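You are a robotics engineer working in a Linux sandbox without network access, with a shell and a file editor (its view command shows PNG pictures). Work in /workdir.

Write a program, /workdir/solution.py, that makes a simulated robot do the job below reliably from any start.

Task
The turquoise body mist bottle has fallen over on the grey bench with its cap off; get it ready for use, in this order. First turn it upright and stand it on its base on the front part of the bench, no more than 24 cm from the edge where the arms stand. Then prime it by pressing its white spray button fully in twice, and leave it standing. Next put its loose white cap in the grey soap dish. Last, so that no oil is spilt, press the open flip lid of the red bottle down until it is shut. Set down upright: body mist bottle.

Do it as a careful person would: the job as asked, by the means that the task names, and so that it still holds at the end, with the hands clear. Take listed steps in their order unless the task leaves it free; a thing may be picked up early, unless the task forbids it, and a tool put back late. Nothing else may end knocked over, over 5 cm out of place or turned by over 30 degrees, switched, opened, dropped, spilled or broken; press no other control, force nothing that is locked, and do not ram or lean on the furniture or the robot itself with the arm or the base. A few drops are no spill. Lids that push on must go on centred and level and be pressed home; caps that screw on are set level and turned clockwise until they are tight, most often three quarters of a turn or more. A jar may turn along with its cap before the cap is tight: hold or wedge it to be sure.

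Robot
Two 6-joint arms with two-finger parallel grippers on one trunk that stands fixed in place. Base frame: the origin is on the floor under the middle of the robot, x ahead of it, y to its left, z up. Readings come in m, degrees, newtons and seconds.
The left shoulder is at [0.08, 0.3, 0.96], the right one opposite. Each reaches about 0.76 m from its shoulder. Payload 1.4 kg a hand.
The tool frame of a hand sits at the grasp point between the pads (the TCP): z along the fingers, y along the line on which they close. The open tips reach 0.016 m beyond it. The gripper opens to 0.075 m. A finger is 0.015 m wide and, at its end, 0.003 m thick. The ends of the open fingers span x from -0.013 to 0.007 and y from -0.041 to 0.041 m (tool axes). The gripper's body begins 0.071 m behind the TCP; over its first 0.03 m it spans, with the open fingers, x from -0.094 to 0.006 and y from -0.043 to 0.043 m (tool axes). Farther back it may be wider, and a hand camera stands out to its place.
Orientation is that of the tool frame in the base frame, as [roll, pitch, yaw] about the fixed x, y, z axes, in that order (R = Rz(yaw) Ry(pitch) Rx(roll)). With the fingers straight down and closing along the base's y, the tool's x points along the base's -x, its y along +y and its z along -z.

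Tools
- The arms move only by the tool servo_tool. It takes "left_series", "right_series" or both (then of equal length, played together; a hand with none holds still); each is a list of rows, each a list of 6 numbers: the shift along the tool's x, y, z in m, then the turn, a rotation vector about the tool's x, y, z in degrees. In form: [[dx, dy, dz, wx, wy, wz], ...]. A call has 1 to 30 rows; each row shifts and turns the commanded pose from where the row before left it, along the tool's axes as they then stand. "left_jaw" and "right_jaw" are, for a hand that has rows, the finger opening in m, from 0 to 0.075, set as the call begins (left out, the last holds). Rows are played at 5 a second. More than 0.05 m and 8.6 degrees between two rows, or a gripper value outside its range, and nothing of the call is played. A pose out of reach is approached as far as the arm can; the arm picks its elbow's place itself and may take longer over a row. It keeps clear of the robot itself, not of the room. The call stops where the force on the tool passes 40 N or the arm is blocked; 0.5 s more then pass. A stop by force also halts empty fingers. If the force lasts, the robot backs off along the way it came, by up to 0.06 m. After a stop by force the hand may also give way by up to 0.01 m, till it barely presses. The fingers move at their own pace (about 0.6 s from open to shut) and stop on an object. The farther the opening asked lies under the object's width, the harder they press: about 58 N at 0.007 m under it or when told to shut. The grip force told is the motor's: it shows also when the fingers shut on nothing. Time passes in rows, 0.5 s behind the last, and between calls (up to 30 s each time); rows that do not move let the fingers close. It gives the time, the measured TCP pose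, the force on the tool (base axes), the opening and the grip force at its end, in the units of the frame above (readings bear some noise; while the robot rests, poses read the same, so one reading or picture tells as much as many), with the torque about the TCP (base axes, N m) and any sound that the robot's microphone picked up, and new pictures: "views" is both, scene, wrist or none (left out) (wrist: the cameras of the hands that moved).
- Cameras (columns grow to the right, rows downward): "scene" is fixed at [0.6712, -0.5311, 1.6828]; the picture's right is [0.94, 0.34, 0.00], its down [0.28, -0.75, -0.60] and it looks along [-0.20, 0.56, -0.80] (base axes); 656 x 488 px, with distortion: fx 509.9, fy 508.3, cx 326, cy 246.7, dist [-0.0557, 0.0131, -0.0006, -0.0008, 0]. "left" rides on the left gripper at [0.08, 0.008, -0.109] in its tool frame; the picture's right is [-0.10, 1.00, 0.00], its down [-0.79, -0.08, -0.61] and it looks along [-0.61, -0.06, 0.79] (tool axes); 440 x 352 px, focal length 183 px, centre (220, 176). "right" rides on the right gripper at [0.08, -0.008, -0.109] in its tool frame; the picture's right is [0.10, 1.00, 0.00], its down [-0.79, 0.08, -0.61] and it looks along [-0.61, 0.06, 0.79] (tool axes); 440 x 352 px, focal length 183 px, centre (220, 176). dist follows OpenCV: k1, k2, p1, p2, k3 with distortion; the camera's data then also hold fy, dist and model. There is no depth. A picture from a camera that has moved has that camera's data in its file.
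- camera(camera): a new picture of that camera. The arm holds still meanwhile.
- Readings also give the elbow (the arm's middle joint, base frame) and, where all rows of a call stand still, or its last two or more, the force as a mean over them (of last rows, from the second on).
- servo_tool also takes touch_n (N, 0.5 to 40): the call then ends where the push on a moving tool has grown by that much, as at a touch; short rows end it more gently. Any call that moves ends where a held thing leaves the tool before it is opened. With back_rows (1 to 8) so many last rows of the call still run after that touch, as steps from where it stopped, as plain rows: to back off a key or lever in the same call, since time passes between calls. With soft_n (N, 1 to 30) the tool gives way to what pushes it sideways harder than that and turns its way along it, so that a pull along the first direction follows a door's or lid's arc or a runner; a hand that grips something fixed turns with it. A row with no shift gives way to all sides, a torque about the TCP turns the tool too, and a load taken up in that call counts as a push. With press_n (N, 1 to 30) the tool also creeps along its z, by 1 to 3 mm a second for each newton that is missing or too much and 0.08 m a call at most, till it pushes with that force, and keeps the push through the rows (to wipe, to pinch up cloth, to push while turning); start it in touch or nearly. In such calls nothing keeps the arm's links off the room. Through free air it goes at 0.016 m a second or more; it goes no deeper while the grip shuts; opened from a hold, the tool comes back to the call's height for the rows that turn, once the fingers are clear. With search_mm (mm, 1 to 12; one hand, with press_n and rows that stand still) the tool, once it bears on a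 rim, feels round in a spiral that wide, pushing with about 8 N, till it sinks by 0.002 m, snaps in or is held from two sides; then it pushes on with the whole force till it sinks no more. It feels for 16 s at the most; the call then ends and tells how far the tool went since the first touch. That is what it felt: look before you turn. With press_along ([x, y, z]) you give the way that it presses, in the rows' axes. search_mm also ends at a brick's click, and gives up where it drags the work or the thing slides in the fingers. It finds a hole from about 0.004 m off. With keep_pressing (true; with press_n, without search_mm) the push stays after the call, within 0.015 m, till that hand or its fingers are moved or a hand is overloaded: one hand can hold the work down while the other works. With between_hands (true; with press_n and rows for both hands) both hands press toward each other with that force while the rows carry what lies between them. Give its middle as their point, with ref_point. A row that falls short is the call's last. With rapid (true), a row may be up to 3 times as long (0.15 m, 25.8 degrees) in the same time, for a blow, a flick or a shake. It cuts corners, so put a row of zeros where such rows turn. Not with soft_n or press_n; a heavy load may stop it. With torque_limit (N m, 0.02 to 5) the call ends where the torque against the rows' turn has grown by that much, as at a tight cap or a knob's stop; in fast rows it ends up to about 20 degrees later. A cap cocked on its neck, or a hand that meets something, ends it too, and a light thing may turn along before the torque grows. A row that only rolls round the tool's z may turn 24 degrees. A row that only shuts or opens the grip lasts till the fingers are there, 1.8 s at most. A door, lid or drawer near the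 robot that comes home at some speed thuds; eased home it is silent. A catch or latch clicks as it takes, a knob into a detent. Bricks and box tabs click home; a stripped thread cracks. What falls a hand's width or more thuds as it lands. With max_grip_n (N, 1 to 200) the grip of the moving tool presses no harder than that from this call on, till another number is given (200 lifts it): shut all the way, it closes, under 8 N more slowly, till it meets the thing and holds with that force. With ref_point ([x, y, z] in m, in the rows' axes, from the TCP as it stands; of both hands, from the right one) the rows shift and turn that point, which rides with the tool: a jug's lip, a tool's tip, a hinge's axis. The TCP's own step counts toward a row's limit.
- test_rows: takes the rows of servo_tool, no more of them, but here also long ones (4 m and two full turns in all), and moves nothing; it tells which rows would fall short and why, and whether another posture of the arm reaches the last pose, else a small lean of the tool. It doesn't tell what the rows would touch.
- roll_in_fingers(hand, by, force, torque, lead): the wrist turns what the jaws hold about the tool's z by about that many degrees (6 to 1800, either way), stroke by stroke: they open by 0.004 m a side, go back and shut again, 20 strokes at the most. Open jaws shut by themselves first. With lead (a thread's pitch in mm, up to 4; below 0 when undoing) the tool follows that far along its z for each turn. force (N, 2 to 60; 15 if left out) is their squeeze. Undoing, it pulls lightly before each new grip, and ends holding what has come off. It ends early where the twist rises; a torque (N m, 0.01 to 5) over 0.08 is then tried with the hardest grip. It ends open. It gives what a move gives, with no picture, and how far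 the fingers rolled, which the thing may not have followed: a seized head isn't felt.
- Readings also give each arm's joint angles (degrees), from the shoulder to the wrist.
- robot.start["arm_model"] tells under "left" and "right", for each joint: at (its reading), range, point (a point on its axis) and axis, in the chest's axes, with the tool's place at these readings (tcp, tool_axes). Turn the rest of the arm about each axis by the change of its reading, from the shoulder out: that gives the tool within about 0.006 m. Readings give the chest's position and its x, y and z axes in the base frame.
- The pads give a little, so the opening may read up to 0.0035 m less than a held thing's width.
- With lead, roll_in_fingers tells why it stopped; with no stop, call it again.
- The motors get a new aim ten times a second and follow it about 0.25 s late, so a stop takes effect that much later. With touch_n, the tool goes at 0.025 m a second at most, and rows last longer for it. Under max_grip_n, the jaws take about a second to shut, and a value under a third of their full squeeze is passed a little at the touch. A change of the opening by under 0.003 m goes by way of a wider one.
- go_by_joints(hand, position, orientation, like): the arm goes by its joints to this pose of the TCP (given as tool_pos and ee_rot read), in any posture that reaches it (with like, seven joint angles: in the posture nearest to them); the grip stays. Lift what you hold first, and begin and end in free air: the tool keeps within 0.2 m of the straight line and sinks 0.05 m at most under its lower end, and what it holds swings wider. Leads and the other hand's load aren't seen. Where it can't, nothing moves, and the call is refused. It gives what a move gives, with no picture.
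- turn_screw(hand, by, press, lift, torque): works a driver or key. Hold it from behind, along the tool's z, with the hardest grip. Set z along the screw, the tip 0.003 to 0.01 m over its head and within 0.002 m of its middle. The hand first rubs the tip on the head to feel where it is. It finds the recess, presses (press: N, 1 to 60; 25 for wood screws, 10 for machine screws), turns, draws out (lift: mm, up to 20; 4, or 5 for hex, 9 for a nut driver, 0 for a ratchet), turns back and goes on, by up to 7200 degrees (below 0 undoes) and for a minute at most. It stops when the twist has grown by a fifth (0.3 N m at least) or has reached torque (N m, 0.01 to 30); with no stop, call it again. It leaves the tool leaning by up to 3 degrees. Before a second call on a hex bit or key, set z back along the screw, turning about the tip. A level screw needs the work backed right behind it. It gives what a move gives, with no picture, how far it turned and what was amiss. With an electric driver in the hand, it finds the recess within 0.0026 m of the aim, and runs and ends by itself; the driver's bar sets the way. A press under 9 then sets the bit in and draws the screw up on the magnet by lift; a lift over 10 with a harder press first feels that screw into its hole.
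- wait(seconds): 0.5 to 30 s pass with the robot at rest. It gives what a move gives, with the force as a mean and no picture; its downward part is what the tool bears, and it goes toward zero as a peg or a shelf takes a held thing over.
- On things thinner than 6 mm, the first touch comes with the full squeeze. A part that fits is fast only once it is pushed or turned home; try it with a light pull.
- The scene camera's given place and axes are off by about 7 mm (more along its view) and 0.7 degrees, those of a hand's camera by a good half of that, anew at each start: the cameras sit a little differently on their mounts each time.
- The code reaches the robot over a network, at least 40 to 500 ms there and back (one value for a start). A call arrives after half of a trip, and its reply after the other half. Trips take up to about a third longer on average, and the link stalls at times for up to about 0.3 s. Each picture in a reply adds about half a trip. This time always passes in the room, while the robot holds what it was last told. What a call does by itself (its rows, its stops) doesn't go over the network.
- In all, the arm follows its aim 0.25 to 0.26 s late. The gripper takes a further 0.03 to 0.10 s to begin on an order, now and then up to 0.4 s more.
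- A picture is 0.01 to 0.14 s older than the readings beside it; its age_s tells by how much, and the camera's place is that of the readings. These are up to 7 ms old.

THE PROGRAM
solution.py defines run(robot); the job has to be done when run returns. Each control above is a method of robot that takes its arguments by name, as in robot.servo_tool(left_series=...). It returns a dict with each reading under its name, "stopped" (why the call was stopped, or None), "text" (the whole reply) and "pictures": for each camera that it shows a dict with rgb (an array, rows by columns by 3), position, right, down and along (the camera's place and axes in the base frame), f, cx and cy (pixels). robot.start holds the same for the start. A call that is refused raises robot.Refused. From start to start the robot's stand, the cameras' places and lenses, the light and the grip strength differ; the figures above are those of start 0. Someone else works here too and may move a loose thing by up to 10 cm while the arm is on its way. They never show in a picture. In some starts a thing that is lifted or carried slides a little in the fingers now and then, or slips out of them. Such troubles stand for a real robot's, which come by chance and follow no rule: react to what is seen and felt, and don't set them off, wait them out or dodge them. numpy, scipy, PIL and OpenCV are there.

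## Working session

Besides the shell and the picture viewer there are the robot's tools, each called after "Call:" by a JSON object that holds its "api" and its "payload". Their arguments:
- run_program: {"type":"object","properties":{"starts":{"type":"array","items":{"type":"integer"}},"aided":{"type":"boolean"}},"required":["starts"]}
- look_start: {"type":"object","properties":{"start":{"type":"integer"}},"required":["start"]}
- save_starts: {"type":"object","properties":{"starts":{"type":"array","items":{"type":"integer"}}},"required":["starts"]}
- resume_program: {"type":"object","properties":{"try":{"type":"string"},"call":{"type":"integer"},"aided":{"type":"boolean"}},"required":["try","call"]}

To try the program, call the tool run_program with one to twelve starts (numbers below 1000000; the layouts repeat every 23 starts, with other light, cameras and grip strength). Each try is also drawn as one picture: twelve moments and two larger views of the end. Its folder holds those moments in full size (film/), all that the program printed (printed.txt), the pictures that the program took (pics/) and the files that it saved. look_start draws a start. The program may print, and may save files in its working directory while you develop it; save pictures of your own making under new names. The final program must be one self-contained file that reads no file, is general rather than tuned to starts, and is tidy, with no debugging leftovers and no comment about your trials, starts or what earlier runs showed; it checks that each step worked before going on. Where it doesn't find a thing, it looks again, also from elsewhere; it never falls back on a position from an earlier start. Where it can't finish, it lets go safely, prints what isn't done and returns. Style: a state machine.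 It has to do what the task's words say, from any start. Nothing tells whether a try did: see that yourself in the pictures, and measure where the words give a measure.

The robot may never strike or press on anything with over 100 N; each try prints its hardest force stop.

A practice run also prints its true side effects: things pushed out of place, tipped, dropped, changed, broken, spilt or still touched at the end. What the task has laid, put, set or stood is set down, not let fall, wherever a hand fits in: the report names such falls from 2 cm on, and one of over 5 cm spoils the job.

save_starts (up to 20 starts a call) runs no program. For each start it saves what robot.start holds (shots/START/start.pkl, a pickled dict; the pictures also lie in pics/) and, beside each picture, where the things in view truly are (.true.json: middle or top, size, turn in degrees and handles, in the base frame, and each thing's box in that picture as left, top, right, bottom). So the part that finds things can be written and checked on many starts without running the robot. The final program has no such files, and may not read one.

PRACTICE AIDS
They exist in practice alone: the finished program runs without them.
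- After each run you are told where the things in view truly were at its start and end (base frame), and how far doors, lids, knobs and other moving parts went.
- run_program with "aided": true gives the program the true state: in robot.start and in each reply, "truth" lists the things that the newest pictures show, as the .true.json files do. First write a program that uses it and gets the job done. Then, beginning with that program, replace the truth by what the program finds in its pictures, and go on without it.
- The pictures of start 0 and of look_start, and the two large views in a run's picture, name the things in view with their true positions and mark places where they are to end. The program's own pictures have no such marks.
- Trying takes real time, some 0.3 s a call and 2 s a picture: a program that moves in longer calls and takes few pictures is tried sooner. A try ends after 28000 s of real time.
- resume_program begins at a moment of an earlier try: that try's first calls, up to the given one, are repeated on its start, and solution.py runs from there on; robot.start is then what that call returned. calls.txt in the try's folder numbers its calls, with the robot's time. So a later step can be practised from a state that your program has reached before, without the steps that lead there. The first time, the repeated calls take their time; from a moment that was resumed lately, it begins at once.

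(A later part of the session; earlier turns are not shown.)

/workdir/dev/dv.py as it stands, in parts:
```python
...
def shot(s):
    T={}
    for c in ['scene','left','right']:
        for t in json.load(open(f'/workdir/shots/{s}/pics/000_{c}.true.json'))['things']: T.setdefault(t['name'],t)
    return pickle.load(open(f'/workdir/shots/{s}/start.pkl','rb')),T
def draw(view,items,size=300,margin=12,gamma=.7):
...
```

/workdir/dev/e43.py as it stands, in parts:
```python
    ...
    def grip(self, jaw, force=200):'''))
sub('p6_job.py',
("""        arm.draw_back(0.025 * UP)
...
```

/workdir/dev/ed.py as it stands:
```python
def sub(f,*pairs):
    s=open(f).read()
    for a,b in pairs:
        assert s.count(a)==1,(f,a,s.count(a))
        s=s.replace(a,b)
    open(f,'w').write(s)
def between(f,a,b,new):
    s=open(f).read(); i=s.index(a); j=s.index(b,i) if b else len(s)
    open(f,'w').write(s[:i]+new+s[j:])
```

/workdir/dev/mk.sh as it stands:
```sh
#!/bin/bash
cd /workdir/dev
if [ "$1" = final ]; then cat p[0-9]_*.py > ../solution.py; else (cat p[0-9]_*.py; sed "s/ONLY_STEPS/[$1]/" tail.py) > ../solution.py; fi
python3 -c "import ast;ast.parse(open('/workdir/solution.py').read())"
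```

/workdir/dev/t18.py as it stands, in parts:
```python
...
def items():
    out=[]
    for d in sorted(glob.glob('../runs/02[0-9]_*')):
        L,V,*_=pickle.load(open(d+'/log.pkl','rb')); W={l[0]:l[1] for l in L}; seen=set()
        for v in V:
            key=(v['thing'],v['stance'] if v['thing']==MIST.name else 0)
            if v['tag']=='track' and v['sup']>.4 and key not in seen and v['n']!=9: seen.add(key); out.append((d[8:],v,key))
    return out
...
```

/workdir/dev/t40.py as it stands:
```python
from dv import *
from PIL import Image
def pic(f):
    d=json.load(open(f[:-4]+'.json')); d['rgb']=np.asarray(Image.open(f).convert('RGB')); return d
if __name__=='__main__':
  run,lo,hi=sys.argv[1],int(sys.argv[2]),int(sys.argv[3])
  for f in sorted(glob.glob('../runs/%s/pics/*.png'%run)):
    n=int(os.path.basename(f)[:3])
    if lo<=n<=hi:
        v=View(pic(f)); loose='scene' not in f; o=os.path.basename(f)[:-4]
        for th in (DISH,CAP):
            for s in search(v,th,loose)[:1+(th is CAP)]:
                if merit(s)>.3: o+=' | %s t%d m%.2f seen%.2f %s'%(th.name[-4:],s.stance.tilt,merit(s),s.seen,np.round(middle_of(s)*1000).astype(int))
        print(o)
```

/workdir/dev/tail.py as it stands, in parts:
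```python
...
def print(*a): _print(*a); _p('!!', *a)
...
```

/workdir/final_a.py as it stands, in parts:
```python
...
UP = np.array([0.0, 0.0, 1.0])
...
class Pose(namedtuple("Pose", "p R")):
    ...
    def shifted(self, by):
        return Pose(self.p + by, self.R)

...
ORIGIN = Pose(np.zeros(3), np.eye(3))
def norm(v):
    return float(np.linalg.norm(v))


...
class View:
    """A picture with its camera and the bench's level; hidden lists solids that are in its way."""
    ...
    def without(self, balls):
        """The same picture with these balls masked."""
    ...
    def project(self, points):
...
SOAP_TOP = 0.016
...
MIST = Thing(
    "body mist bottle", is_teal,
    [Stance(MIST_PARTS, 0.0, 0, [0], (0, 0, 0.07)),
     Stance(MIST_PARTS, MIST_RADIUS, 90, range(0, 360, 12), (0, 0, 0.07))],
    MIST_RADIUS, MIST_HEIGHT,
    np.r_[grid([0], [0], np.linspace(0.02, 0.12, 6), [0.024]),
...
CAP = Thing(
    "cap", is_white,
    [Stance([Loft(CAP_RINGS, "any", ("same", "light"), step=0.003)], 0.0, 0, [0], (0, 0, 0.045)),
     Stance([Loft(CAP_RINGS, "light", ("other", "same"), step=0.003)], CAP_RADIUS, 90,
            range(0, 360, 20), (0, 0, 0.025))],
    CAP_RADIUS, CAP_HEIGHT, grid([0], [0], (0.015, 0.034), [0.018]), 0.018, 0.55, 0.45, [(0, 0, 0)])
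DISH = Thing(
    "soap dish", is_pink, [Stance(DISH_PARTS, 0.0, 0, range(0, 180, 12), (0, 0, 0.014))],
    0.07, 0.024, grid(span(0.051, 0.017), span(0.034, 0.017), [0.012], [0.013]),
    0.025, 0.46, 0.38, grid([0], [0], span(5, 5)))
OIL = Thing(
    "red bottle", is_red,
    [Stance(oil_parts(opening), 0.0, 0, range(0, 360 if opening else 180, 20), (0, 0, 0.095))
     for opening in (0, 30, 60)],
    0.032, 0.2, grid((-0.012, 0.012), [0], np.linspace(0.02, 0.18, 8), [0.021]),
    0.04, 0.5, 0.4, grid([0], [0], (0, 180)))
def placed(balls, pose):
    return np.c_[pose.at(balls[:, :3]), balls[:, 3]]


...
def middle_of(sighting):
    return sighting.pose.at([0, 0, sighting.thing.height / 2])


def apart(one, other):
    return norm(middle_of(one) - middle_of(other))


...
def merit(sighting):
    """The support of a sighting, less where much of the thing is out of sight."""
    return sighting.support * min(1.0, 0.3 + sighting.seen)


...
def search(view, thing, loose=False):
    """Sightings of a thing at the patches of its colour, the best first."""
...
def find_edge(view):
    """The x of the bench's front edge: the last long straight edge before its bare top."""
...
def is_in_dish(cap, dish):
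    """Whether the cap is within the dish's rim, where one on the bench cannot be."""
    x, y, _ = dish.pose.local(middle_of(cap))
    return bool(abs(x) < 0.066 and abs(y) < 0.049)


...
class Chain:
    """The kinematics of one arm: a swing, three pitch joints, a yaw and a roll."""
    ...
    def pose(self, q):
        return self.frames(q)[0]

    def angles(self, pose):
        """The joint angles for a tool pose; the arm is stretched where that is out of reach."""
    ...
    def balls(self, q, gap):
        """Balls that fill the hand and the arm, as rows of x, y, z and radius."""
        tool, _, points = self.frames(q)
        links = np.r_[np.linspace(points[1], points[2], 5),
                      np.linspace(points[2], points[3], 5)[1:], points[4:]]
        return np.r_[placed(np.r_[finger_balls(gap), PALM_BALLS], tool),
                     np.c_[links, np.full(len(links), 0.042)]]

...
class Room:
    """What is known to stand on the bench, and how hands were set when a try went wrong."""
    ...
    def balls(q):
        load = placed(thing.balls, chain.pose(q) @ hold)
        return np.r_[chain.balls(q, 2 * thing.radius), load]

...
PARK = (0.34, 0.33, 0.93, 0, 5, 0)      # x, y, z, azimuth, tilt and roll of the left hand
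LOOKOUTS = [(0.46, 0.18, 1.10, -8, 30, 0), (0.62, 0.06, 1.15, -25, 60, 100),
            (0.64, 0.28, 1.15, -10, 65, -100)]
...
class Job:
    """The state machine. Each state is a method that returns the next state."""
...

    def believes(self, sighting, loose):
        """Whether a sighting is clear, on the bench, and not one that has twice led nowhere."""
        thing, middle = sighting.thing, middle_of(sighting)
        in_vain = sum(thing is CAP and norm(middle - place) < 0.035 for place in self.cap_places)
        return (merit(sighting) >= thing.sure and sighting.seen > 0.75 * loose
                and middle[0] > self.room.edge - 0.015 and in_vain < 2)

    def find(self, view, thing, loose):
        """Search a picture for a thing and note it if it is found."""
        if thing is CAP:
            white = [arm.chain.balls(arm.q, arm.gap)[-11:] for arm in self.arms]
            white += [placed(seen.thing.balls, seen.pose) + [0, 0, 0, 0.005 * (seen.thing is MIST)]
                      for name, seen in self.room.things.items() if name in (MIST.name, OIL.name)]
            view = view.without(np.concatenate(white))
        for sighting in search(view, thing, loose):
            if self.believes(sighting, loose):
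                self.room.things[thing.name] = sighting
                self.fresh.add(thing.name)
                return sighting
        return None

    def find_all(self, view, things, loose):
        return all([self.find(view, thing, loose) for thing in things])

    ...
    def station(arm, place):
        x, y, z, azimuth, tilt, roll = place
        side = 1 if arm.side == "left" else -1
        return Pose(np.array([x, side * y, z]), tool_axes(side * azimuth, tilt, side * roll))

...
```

```bash
cd /workdir/dev && cat dv.py && sed -n 1,140p p4_arm.py && grep -n "class Room" -A70 p5_plan.py && ls ../shots | wc -l
```

```text
import pickle,json,glob,sys,os
sys.path.append('/workdir')
from mont import mont
for f in sorted(glob.glob('/workdir/dev/p[0-9]_*.py')): exec(compile(open(f).read(),f,'exec'))
np.set_printoptions(precision=4,suppress=True,linewidth=170)
def shot(s):
    T={}
    for c in ['scene','left','right']:
        for t in json.load(open(f'/workdir/shots/{s}/pics/000_{c}.true.json'))['things']: T.setdefault(t['name'],t)
    return pickle.load(open(f'/workdir/shots/{s}/start.pkl','rb')),T
def draw(view,items,size=300,margin=12,gamma=.7):
    L=[(outline(view,parts,pose),pose) for parts,pose in items]
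    px=np.concatenate([view.project(p.at(l.points)) for l,p in L]); ok=view.sees(px)
    q=px[ok] if ok.any() else px
    c=(q.min(0)+q.max(0))/2; h=np.ptp(q,axis=0).max()/2+margin; k=size/2/h
    M=np.array([[k,0,size/2-k*c[0]],[0,k,size/2-k*c[1]]])
    im=cv2.warpAffine((255*np.clip(view.rgb[...,::-1]/255,0,1)**gamma).astype(np.uint8),M,(size,size),flags=cv2.INTER_CUBIC)
    for u,o in zip(px,ok): cv2.circle(im,tuple(int(a) for a in np.round((u-c)*k+size/2)),1,(0,255,0) if o else (255,0,255),-1)
    return im
def true_pose(T,n):
    t=T[n]; c=np.array(t['centre'])
    if n=='body mist bottle':
        R=axes(180,90) if t['tilt']>45 else np.eye(3); return Pose(c-R[:,2]*.081,R)
    return Pose(np.r_[c[:2],t['foot_top_z'][0]],axes(t['yaw']))


# ---------------------------------------------------------------- the arms

JOINTS = [0, 1, 3, 4, 5, 6]
STIFFNESS = np.array([80.0, 80.0, 80.0, 10.0, 10.0, 10.0])     # N m per radian
FRICTION = np.radians([0.3, 0.21, 0.37, 0.33, 0.25, 0.3])       # lead that keeps a joint going
LOADED = np.radians([0.0, 0.9, 0.0, 0.0, 0.0, 0.0])             # more of it for each metre of reach
BACKLASH = np.radians(0.14)                                     # of the swing, to either side
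SWING_LAG = 1.2 * FRICTION[0]                                   # by which it trails its aim
RUN_UP = np.radians([0.35, 0.45, 0.55, 0.7, 0.7, 0.7])          # least turn that is made truly
MOST_BIAS = np.radians(2.2)                                     # of a joint's standing error
WIDE_OPEN = 0.075
FINGERTIP = np.array([0.0065, 0.0, 0.016])                      # the shut tips' lower corner
UNDERSIDE = np.array([0.008, 0.0, 0.001])                       # where they are laid on a lid

# Balls that fill a hand, as x, y, z and radius in its tool frame; a finger's y starts at its pad.
FINGER_BALLS = np.array([
    (0.004, 0.002, 0.013, 0.003), (-0.005, 0.002, 0.012, 0.003), (0.003, 0.003, 0.002, 0.004),
    (-0.011, 0.003, 0.003, 0.004), (0.002, 0.004, -0.012, 0.005), (-0.02, 0.004, -0.012, 0.005),
    (-0.002, 0.008, -0.03, 0.009), (-0.027, 0.008, -0.03, 0.009), (-0.009, 0.014, -0.052, 0.016),
    (-0.038, 0.014, -0.052, 0.016)])
PALM_BALLS = np.array([(x, y, -0.095, 0.03) for x in (-0.02, -0.068) for y in (-0.025, 0.025)]
                      + [(-0.044, 0, -0.14, 0.045), (0.04, 0, -0.125, 0.015),
                         (0.08, 0, -0.118, 0.018)])


class Setback(Exception):
    """A step has not gone as planned."""


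class Fingers:
    """The outline of the open fingers, as their own camera sees it."""

    INNER = [(0.0041, 0.0136), (-0.0036, 0.014), (-0.0101, 0.008), (-0.0236, -0.0095),
             (-0.034, -0.0275)]
    OUTER = [(0.0004, 0.0149), (0.0027, 0.0138), (0.0074, -0.0122), (0.0148, -0.0296),
             (0.0199, -0.042)]

    def __init__(self, gap):
        self.groups = []
        shares = np.linspace(0.1, 0.9, 5)[:, None]
        for side in (-1, 1):
            inner = np.array([(x, side * gap / 2, z) for x, z in self.INNER])
            outer = np.array([(0.006, side * (gap / 2 + y), z) for y, z in self.OUTER])
            for corners, outward in ((inner, (-1.0, 0.0, 1.0)), (outer, (0.0, side, 0.6))):
                self.groups += [(a + shares * (b - a), np.tile(b - a, (5, 1)),
                                 np.tile(outward, (5, 1)), "dark")
                                for a, b in zip(corners, corners[1:])]

    def edges(self, _eye):
        return self.groups


def finger_balls(gap):
    one = FINGER_BALLS + [0, gap / 2, 0, 0]
    return np.r_[one, one * [1, -1, 1, 1]]


def turn_about(axis, a, b):
    """The angle about an axis that takes a to b, in radians."""
    return np.arctan2(axis @ np.cross(a, b), a @ b - (a @ axis) * (b @ axis))


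class Chain:
    """The kinematics of one arm: a swing, three pitch joints, a yaw and a roll."""

    def __init__(self, start, side):
        model = start["arm_model"][side]
        chest = Pose(np.array(start["chest position"], float), np.transpose(start["chest axes"]))
        tool = Rotation.from_matrix(np.transpose(model["tool_axes"])).as_matrix()
        self.zero = np.radians(model["at"])[JOINTS]
        self.low, self.high = np.radians(model["range"])[JOINTS].T
        self.axis = unit(np.array(model["axis"])[JOINTS] @ chest.R.T)
        self.point = chest.at(np.array(model["point"])[JOINTS])
        self.tool = chest @ Pose(np.array(model["tcp"], float), tool)
        self.wrist = self.point[5] + self.axis[5] * (self.axis[5] @ (self.point[4] - self.point[5]))

    def frames(self, q):
        """The tool's pose, and each joint's axis and a point on it."""
        motion, joint_axes, points = ORIGIN, [], []
        turns = rot(self.axis * (q - self.zero)[:, None])
        for axis, point, turn in zip(self.axis, self.point, turns):
            joint_axes.append(motion.R @ axis)
            points.append(motion.at(point))
            motion = motion @ Pose(point - turn @ point, turn)
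        return motion @ self.tool, np.array(joint_axes), np.array(points)

    def pose(self, q):
        return self.frames(q)[0]

    def angles(self, pose):
        """The joint angles for a tool pose; the arm is stretched where that is out of reach."""
        axis, point, normal = self.axis, self.point, self.axis[1]
        motion = pose @ self.tool.inverse()
        wrist = motion.at(self.wrist) - point[0]
        swing = turn_about(axis[0], self.wrist - point[0], wrist)
        back = rot(-swing * axis[0])
        R, wrist = back @ motion.R, point[0] + back @ wrist
        pointing = R @ axis[5]
        ahead = unit(axis[5] - normal * (normal @ axis[5]))
        across = np.clip(pointing @ normal, -1, 1)
        yaw = turn_about(axis[4], axis[5], across * normal + np.sqrt(1 - across ** 2) * ahead)
        pitch = turn_about(normal, ahead, pointing)
        pitched = rot(pitch * normal)
        roll = turn_about(axis[5], axis[4], (pitched @ rot(yaw * axis[4])).T @ R @ axis[4])
        upper, fore = point[2] - point[1], point[3] - point[2]
        reach = wrist - pitched @ (self.wrist - point[3]) - point[1]
        cosine = (reach @ reach - upper @ upper - fore @ fore) / (2 * norm(upper) * norm(fore))
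        elbow = np.arccos(np.clip(cosine, -1, 1)) - turn_about(normal, upper, fore)
        shoulder = turn_about(normal, upper + rot(elbow * normal) @ fore, reach)
        q = self.zero + [swing, shoulder, elbow, pitch - shoulder - elbow, yaw, roll]
        return (q + np.pi) % (2 * np.pi) - np.pi

    def slack(self, q):
        """How many degrees a posture keeps from a stretched elbow."""
        upper, fore = np.diff(self.point[1:4], axis=0)
        return float(np.degrees(turn_about(self.axis[1], upper, fore) + q[2] - self.zero[2] - 0.2))

    def margin(self, q):
        """How many degrees a posture keeps from the joints' limits and from a stretched elbow."""
        return min(float(np.degrees(np.minimum(q - self.low, self.high - q).min())), self.slack(q))

    def eased(self, pose):
        """The joint angles for a pose; if it is too far, the hand leans outward about its tips."""
        tip, sideways, options = pose.at(FINGERTIP), unit(np.cross(pose.p - self.point[0], UP)), []
        for lean in np.radians(np.arange(0, 10.1, 0.25)):
            R = rot(lean * sideways) @ pose.R
            options.append(self.angles(Pose(tip - R @ FINGERTIP, R)))
            if self.slack(options[-1]) > 9:
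                break
        return max(options, key=self.slack)

    def friction(self, q):
        return FRICTION + LOADED * norm((self.pose(q).p - self.point[1])[:2])

    def lead(self, q, force):
        """By how much the joints must be led to push down with a force at the fingertips."""
        tool, joint_axes, points = self.frames(q)
        return np.cross(joint_axes, tool.at(FINGERTIP) - points) @ (-force * UP) / STIFFNESS
39:class Room:
40-    """What is known to stand on the bench, and how hands were set when a try went wrong."""
41-
42-    def __init__(self):
43-        self.edge, self.level = None, BENCH_Z
44-        self.offset = np.zeros(3)
45-        self.things = {}
46-        self.clutter = np.zeros((0, 4))
47-        self.failures = []
48-
49-    def note_clutter(self, view):
50-        points = grid(np.arange(self.edge + 0.03, 1.0, 0.025), span(0.6, 0.025), [BENCH_Z + 0.03])
51-        pixels = view.project(points)
52-        found = points[is_clutter(view.colours(pixels)) & view.sees(pixels)]
53-        self.clutter = np.c_[found - 0.01 * UP, np.full(len(found), 0.03)]
54-
55-    def shift(self, by):
56-        """Move all that is known toward where a hand finds it, as far as the cameras may differ."""
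57-        by = np.clip(self.offset + by, -0.03, 0.03) - self.offset
58-        self.edge, self.level, self.offset = self.edge + by[0], self.level + by[2], self.offset + by
59-        self.clutter = self.clutter + [*by, 0]
60-        self.things = {name: seen._replace(pose=seen.pose.shifted(by))
61-                       for name, seen in self.things.items()}
62-
63-    def obstacles(self, *but):
64-        left_out = [thing.name for thing in but]
65-        things = [seen for name, seen in self.things.items() if name not in left_out]
66-        return np.concatenate([self.clutter, *(placed(s.thing.balls, s.pose) for s in things)])
67-
68-    def staleness(self, arm, R):
69-        """The cost of pointing a hand about as it pointed when a try went wrong."""
70-        return sum(max(0.0, 1.5 - angle_between(R[:, 2], pointing) / 30)
71-                   for other, pointing in self.failures if other is arm)
72-
73-    def over_bench(self, balls):
74-        """How far these balls keep from the bench and from the walls at its sides."""
75-        before, above = self.edge - balls[:, 0], balls[:, 2] - self.level
76-        from_bench = np.where(before < 0, above, np.hypot(before, np.maximum(above, 0)))
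77-        return float(np.min(np.minimum(from_bench, 0.66 - np.abs(balls[:, 1])) - balls[:, 3]))
78-
79-
80-def gap_between(balls, others):
81-    if not len(others):
82-        return 1.0
83-    distances = np.linalg.norm(balls[:, None, :3] - others[None, :, :3], axis=-1)
84-    return float(np.min(distances - balls[:, 3:] - others[:, 3]))
85-
86-
87-def cost_of(option):
88-    return option[0]
89-
90-
91-def backed(pose, by):
92-    return pose.shifted(-by * pose.R[:, 2])
93-
94-
95-def route(arm, goal, room, obstacles, gap):
96-    """A way for an empty hand to a posture: the first that keeps clear, else the clearest."""
97-    chain = arm.chain
98-
99-    def clearance(q):
100-        balls = chain.balls(q, gap)
101-        return min(room.over_bench(balls), gap_between(balls, obstacles))
102-
103-    def detours(q):
104-        pose = chain.pose(q)
105-        inward = -heading(arm.azimuth_to(pose.p))
106-        shifts = [0.05 * UP, 0.12 * UP, 0.08 * inward + 0.04 * UP, 0.15 * inward + 0.04 * UP,
107-                  0.12 * inward + 0.15 * UP, 0.25 * inward + 0.15 * UP]
108-        near = [chain.angles(pose.shifted(shift)) for shift in shifts]
109-        return [[]] + [[q] for q in near if chain.margin(q) > 3]
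100
```

View /workdir/runs/042_start5524/pics/123_scene.png

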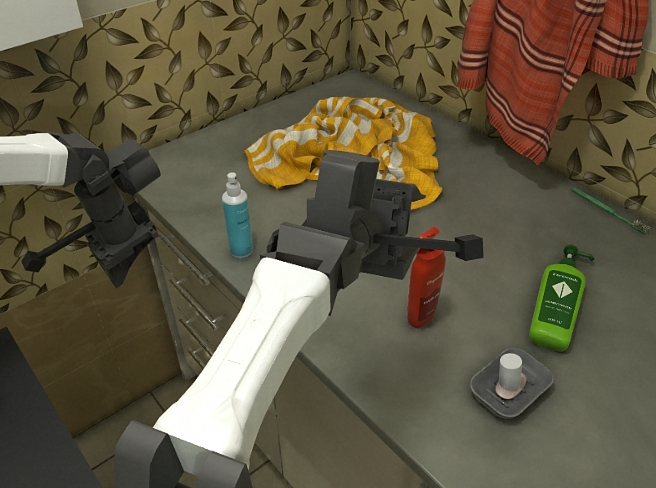

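```bash
cd /workdir/dev && cat > t41.py <<'E'
from t40 import *
st,_=shot(0)
ch={s:Chain(st,s) for s in ('left','right')}
class A: pass
def arms(station):
    out=[]
    for s in ('left','right'):
        a=A(); a.side=s; a.chain=ch[s]; a.gap=.05
        a.q=ch[s].angles(Job.station(a,station if s=='right' else PARK)); out.append(a)
    return out
run='042_start5524'
P=lambda n: pic(glob.glob('../runs/%s/pics/%03d_*.png'%(run,n))[0])
j=Job.__new__(Job); j.room=Room(); j.fresh=set(); j.cap_places=[]; j.arms=arms(PARK)
v=View(P(103)); j.room.edge=find_edge(v); j.find_all(v,(MIST,OIL,DISH,CAP),False); print(j.fresh)
j.arms=arms(LOOKOUTS[1])
for n in (122,123,145,146,167,168):
    v=View(P(n)); loose=n in(122,145,167)
    white=[a.chain.balls(a.q,a.gap)[-11:] for a in j.arms]
    white+=[placed(s.thing.balls,s.pose)+[0,0,0,.005*(s.thing is MIST)] for k,s in j.room.things.items() if k in (MIST.name,OIL.name)]
    w=v.without(np.concatenate(white))
    print(n,[(s.stance.tilt,round(merit(s),2),round(s.seen,2),np.round(middle_of(s)*1000).astype(int).tolist()) for s in search(w,CAP,loose)[:4]])
E
python3 t41.py; sed -n 93,100p ../runs/042_start5524/calls.txt | cut -c1-200; cat ../runs/042_start5524/pics/123_scene.json | head -c 600
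```

```text
{'soap dish', 'red bottle', 'body mist bottle'}
122 [(90, np.float64(0.38), 0.35, [746, -188, 867]), (90, np.float64(0.34), 0.39, [745, -188, 867]), (90, np.float64(0.31), 1.0, [539, 19, 865]), (90, np.float64(0.29), 1.0, [552, 39, 868])]
123 [(90, np.float64(0.57), 0.48, [575, 241, 866]), (90, np.float64(0.53), 1.0, [737, -185, 867]), (90, np.float64(0.53), 1.0, [740, -187, 866]), (0, np.float64(0.52), 1.0, [731, -183, 874])]
145 [(90, np.float64(0.34), 0.39, [741, -189, 869]), (90, np.float64(0.31), 1.0, [539, 18, 865]), (90, np.float64(0.31), 1.0, [539, 17, 866]), (90, np.float64(0.29), 0.43, [743, -189, 869])]
146 [(90, np.float64(0.56), 0.54, [571, 243, 866]), (90, np.float64(0.53), 1.0, [740, -187, 866]), (0, np.float64(0.52), 1.0, [731, -183, 874]), (90, np.float64(0.48), 0.6, [571, 243, 866])]
167 [(90, np.float64(0.44), 0.43, [733, -197, 865]), (90, np.float64(0.42), 0.39, [748, -188, 866]), (0, np.float64(0.38), 0.46, [746, -188, 874]), (90, np.float64(0.38), 0.43, [747, -188, 867])]
168 [(90, np.float64(0.56), 0.45, [574, 238, 866]), (90, np.float64(0.53), 1.0, [737, -185, 867]), (90, np.float64(0.53), 1.0, [740, -187, 866]), (0, np.float64(0.52), 1.0, [731, -183, 874])]
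93 213.4 s servo_tool
94 215.8 s servo_tool
95 222.3 s servo_tool
96 224.5 s servo_tool
97 224.6 s camera
98 225.2 s camera
99 232.8 s servo_tool
100 235.2 s servo_tool
{"position": [0.1466, -0.4385, 1.6573], "right": [0.7639, -0.6453, 0.0], "down": [-0.4352, -0.5152, -0.7384], "along": [0.4765, 0.5641, -0.6744], "f": 619.3, "cx": 326.0, "cy": 246.7, "fy": 617.3, "dist": [-0.0557, 0.0131, -0.0006, -0.0008, 0], "model": "radial", "age_s": 0.036}
```

```bash
cd /workdir/dev && cat >> t41.py <<'E'
v=View(P(123)); w=v.without(np.concatenate(white)); s=search(w,CAP,False)[0]
print(v.project(middle_of(s)))
cv2.imwrite('/workdir/phantom.png',np.hstack([draw(w,[(s.stance.parts,s.pose)],size=400,margin=40),draw(w,[(s.stance.parts,s.pose)],size=400,margin=8)]))
E
python3 t41.py | tail -1
```

```text
[263.9369 272.3433]
```

View /workdir/phantom.png

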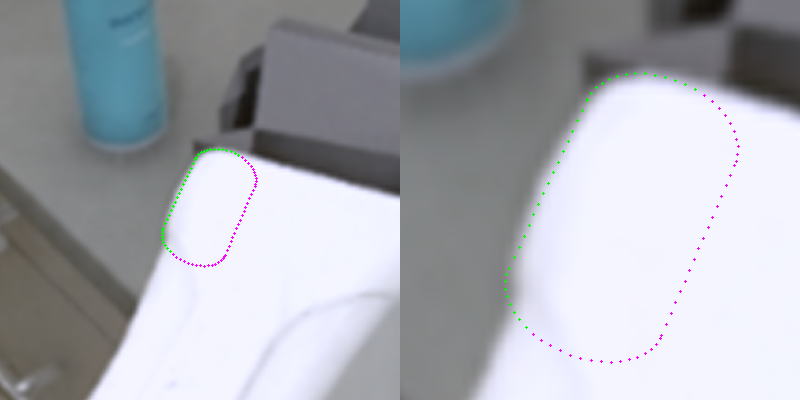

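```bash
cd /workdir/dev && grep -n "def balls" -A16 p4_arm.py && cat > t42.py <<'E'
from dv import *
from multiprocessing import Pool
def one(s):
    st,T=shot(s); v=View(st['pictures']['scene'])
    names={n:np.array(t['centre']) for n,t in T.items()}
    dish=[p for n,p in names.items() if 'dish' in n][0]
    cap=[p for n,p in names.items() if n.endswith('cap')]
    S=search(v,CAP,False)
    near=[merit(x) for x in S if norm((middle_of(x)-dish)[:2])<.06]
    real=[merit(x) for x in S if cap and norm((middle_of(x)-cap[0])[:2])<.035]
    return s,round(max(near+[0]),2),round(max(real+[0]),2)
if __name__=='__main__':
    print(list(shot(0)[1]))
    with Pool(os.cpu_count()) as p: R=p.map(one,sorted(map(int,os.listdir('../shots'))))
    print('bare soap',sorted(float(r[1]) for r in R)[-15:]); print('real cap',sorted(float(r[2]) for r in R)[:20])
E
OMP_NUM_THREADS=1 python3 t42.py
cat > t43.py <<'E'
from t40 import *
from multiprocessing import Pool
def one(run):
    f=sorted(glob.glob(run+'/pics/*scene.png'))[-1]
    v=View(pic(f)); d=search(View(pic(sorted(glob.glob(run+'/pics/*scene.png'))[1])),DISH,False)
    if not d: return run[-14:],None
    S=[x for x in search(v,CAP,False) if norm((middle_of(x)-middle_of(d[0]))[:2])<.06]
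    return (run[-14:],)+((round(float(merit(S[0])),2),S[0].stance.tilt,int(1000*norm((middle_of(S[0])-middle_of(d[0]))[:2]))) if S else (0,))
if __name__=='__main__':
    runs=sorted(glob.glob('../runs/04[0-2]_*')+glob.glob('../runs/03[6-9]_*'))
    with Pool(os.cpu_count()) as p: R=p.map(one,runs)
    print(len(R)); print(sorted([r for r in R if r[1] is not None],key=lambda r:r[1])[:16]); print([r for r in R if r[1] is None]); print(sorted(r[3] for r in R if len(r)>3)[-10:])
E
OMP_NUM_THREADS=1 python3 t43.py
```

```text
146:    def balls(self, q, gap):
147-        """Balls that fill the hand and the arm, as rows of x, y, z and radius."""
148-        tool, _, points = self.frames(q)
149-        links = np.r_[np.linspace(points[1], points[2], 5),
150-                      np.linspace(points[2], points[3], 5)[1:], points[4:]]
151-        return np.r_[placed(np.r_[finger_balls(gap), PALM_BALLS], tool),
152-                     np.c_[links, np.full(len(links), 0.042)]]
153-
154-    def bend(self, start, end):
155-        """Postures on the straight way between two, in joint space."""
156-        move = self.pose(start).inverse() @ self.pose(end)
157-        count = max(np.degrees(np.abs(end - start)).max() / 4.5, norm(move.p) / 0.025,
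158-                    np.degrees(norm(rotvec(move.R))) / 6.0, 1.0)
159-        return list(np.linspace(start, end, int(np.ceil(count)) + 1)[1:])
160-
161-    def line(self, start, end, step=0.012):
162-        """Postures that take the tool straight from one pose to another."""
['body mist bottle', 'bench front', 'body mist spray button', 'spray cap', 'soap dish', 'hair oil flip lid', 'soap sliver', 'hair oil bottle', 'top bench drawer', 'rolled towel']
66
[('ns/037_start62', 0), ('ns/037_start66', 0), ('ns/037_start69', 0), ('ns/037_start70', 0), ('ns/037_start75', 0), ('ns/038_start62', 0), ('ns/038_start69', 0), ('ns/038_start70', 0), ('ns/039_start62', 0), ('ns/039_start66', 0), ('ns/039_start69', 0), ('ns/039_start70', 0), ('ns/039_start73', 0), ('ns/039_start77', 0), ('ns/039_start78', 0), ('/041_start3302', 0)]
[]
[21, 21, 21, 22, 24, 25, 25, 26, 26, 26]multiprocessing.pool.RemoteTraceback: 
"""
Traceback (most recent call last):
  File "/workdir/dev/t42.py", line 5, in one
    names={n:np.array(t['centre']) for n,t in T.items()}
                      ~^^^^^^^^^^
KeyError: 'centre'
"""

The above exception was the direct cause of the following exception:

Traceback (most recent call last):
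  File "/workdir/dev/t42.py", line 14, in <module>
    with Pool(os.cpu_count()) as p: R=p.map(one,sorted(map(int,os.listdir('../shots'))))
                                      ~~~~~^^^^^^^^^^^^^^^^^^^^^^^^^^^^^^^^^^^^^^^^^^^^^
KeyError: 'centre'
```

```bash
cd /workdir/dev && sed -i "s/for n,t in T.items()}/for n,t in T.items() if 'centre' in t}/" t42.py && OMP_NUM_THREADS=1 python3 t42.py; sed -i "s/+glob.glob('..\/runs\/03\[6-9\]_\*')//" t43.py; OMP_NUM_THREADS=1 python3 t43.py
```

```text
['body mist bottle', 'bench front', 'body mist spray button', 'spray cap', 'soap dish', 'hair oil flip lid', 'soap sliver', 'hair oil bottle', 'top bench drawer', 'rolled towel']
bare soap [0.0, 0.0, 0.0, 0.0, 0.27, 0.32, 0.34, 0.34, 0.37, 0.39, 0.39, 0.39, 0.41, 0.42, 0.42]
real cap [0.17, 0.23, 0.29, 0.35, 0.51, 0.6, 0.6, 0.62, 0.62, 0.63, 0.64, 0.64, 0.64, 0.65, 0.65, 0.66, 0.66, 0.67, 0.67, 0.67]
36
[('/041_start3302', 0), ('/042_start7746', 0.52, 0, 9), ('/042_start5524', 0.53, 0, 18), ('s/041_start305', 0.56, 0, 17), ('/041_start2191', 0.6, 0, 7), ('s/041_start412', 0.63, 0, 5), ('042_start43402', 0.64, 0, 25), ('ns/040_start81', 0.65, 0, 16), ('ns/040_start82', 0.65, 0, 25), ('042_start54513', 0.65, 0, 5), ('/042_start6635', 0.65, 0, 13), ('/042_start8857', 0.65, 0, 16), ('ns/040_start85', 0.66, 0, 14), ('042_start10079', 0.66, 0, 9), ('ns/040_start88', 0.67, 0, 21), ('ns/040_start87', 0.68, 0, 10)]
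[]
[16, 17, 18, 19, 21, 21, 21, 22, 25, 25]
```

View /workdir/runs/041_start3302/pics/171_scene.png

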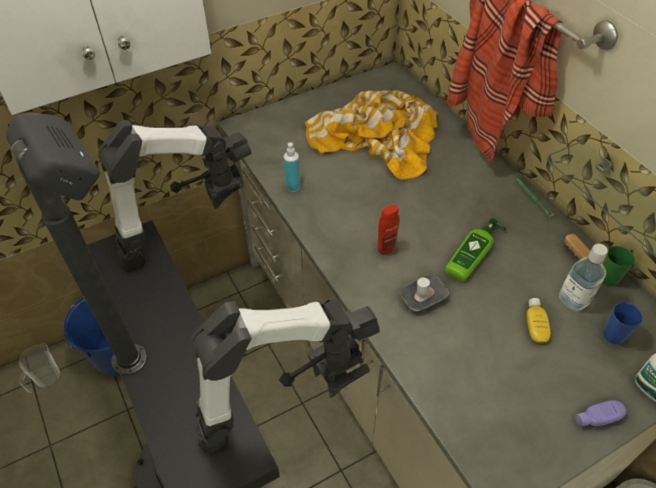

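```bash
cd /workdir && cp -r dev dev_bak6 && cd dev && python3 - <<'E'
from ed import *
sub('p6_job.py',
('''    def believes(self, sighting, loose):
''','''    def credit(self, sighting):
        """A sighting's merit beyond what it needs, which is less where the cap was let go."""
        thing = sighting.thing
        awaited = (thing is CAP and self.cap_released
                   and apart(sighting, self.room.things[CAP.name]) < 0.04)
        return merit(sighting) - (thing.likely if awaited else thing.sure)

    def believes(self, sighting, loose):
'''),
('''        return (merit(sighting) >= thing.sure and sighting.seen > 0.75 * loose
''','''        return (self.credit(sighting) >= 0 and sighting.seen > 0.75 * loose
'''),
('''            white = [arm.chain.balls(arm.q, arm.gap)[-11:] for arm in self.arms]
''','''            white = [arm.chain.balls(arm.q, arm.gap)[-11:] + [0, 0, 0, 0.015] for arm in self.arms]
'''),
('''        for sighting in search(view, thing, loose):
''','''        for sighting in sorted(search(view, thing, loose), key=self.credit, reverse=True):
'''))
E
cat > t44.py <<'E'
from t40 import *
from multiprocessing import Pool
st,_=shot(0)
ch={s:Chain(st,s) for s in ('left','right')}
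class A: pass
def arms(**at):
    out=[]
    for s in ('left','right'):
        a=A(); a.side=s; a.chain=ch[s]; a.gap=.05
        a.q=ch[s].angles(Job.station(a,at.get(s,PARK))); out.append(a)
    return out
def replay(run,first,seq):
    P=lambda n: pic(glob.glob('../runs/%s/pics/%03d_*.png'%(run,n))[0])
    j=Job.__new__(Job); j.room=Room(); j.fresh=set(); j.cap_places=[]; j.arms=arms(); j.cap_released=False
    v=View(P(first)); j.room.edge=find_edge(v); j.find_all(v,(MIST,OIL,DISH,CAP),False)
    cap=j.room.things['cap']; go=cap._replace(pose=ORIGIN.shifted(j.room.things[DISH.name].pose.p+SOAP_TOP*UP))
    for n,at in seq:
        o=[]
        for rel in (False,True):
            j.arms=arms(**at); j.cap_released=rel; j.room.things['cap']=go
            s=j.find(View(P(n)),CAP,False)
            o.append(s and (round(float(merit(s)),2),np.round(middle_of(s)*1000).astype(int).tolist(),is_in_dish(s,j.room.things[DISH.name])))
        print(run,n,o)
L=LOOKOUTS
replay('042_start5524',73,[(103,{}),(106,dict(left=L[0])),(110,dict(right=L[0])),(116,dict(left=L[1])),(123,dict(right=L[1])),(146,dict(right=L[1])),(168,dict(right=L[1])),(174,dict(left=L[2])),(178,dict(right=L[2])),(209,{})])
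replay('042_start7746',76,[(101,{}),(104,dict(left=L[0])),(108,dict(right=L[0])),(114,dict(left=L[1])),(121,dict(right=L[1])),(128,dict(left=L[2])),(134,dict(right=L[2])),(171,{})])
E
python3 t44.py; ./mk.sh final; awk 'length>100' ../solution.py | wc -l; diff ../final_a.py ../solution.py
```

```text
042_start5524 103 [None, (0.53, [731, -183, 874], True)]
042_start5524 106 [None, (0.52, [731, -183, 874], True)]
042_start5524 110 [None, (0.53, [731, -183, 874], True)]
042_start5524 116 [None, (0.54, [731, -184, 874], True)]
042_start5524 123 [None, (0.53, [737, -185, 867], True)]
042_start5524 146 [None, (0.53, [740, -187, 866], True)]
042_start5524 168 [None, (0.53, [737, -185, 867], True)]
042_start5524 174 [None, (0.53, [731, -183, 874], True)]
042_start5524 178 [None, None]
042_start5524 209 [None, (0.53, [731, -183, 874], True)]
042_start7746 101 [None, (0.53, [670, -242, 874], True)]
042_start7746 104 [None, (0.52, [670, -242, 874], True)]
042_start7746 108 [None, (0.52, [670, -242, 874], True)]
042_start7746 114 [None, (0.52, [670, -242, 874], True)]
042_start7746 121 [None, (0.53, [670, -242, 874], True)]
042_start7746 128 [None, (0.53, [670, -242, 874], True)]
042_start7746 134 [None, (0.52, [670, -242, 874], True)]
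042_start7746 171 [None, (0.52, [670, -242, 874], True)]
0
1436a1437,1443
>     def credit(self, sighting):
>         """A sighting's merit beyond what it needs, which is less where the cap was let go."""
>         thing = sighting.thing
>         awaited = (thing is CAP and self.cap_released
>                    and apart(sighting, self.room.things[CAP.name]) < 0.04)
>         return merit(sighting) - (thing.likely if awaited else thing.sure)
> 
1441c1448
<         return (merit(sighting) >= thing.sure and sighting.seen > 0.75 * loose
---
>         return (self.credit(sighting) >= 0 and sighting.seen > 0.75 * loose
1447c1454
<             white = [arm.chain.balls(arm.q, arm.gap)[-11:] for arm in self.arms]
---
>             white = [arm.chain.balls(arm.q, arm.gap)[-11:] + [0, 0, 0, 0.015] for arm in self.arms]
1451c1458
<         for sighting in search(view, thing, loose):
---
>         for sighting in sorted(search(view, thing, loose), key=self.credit, reverse=True):
```

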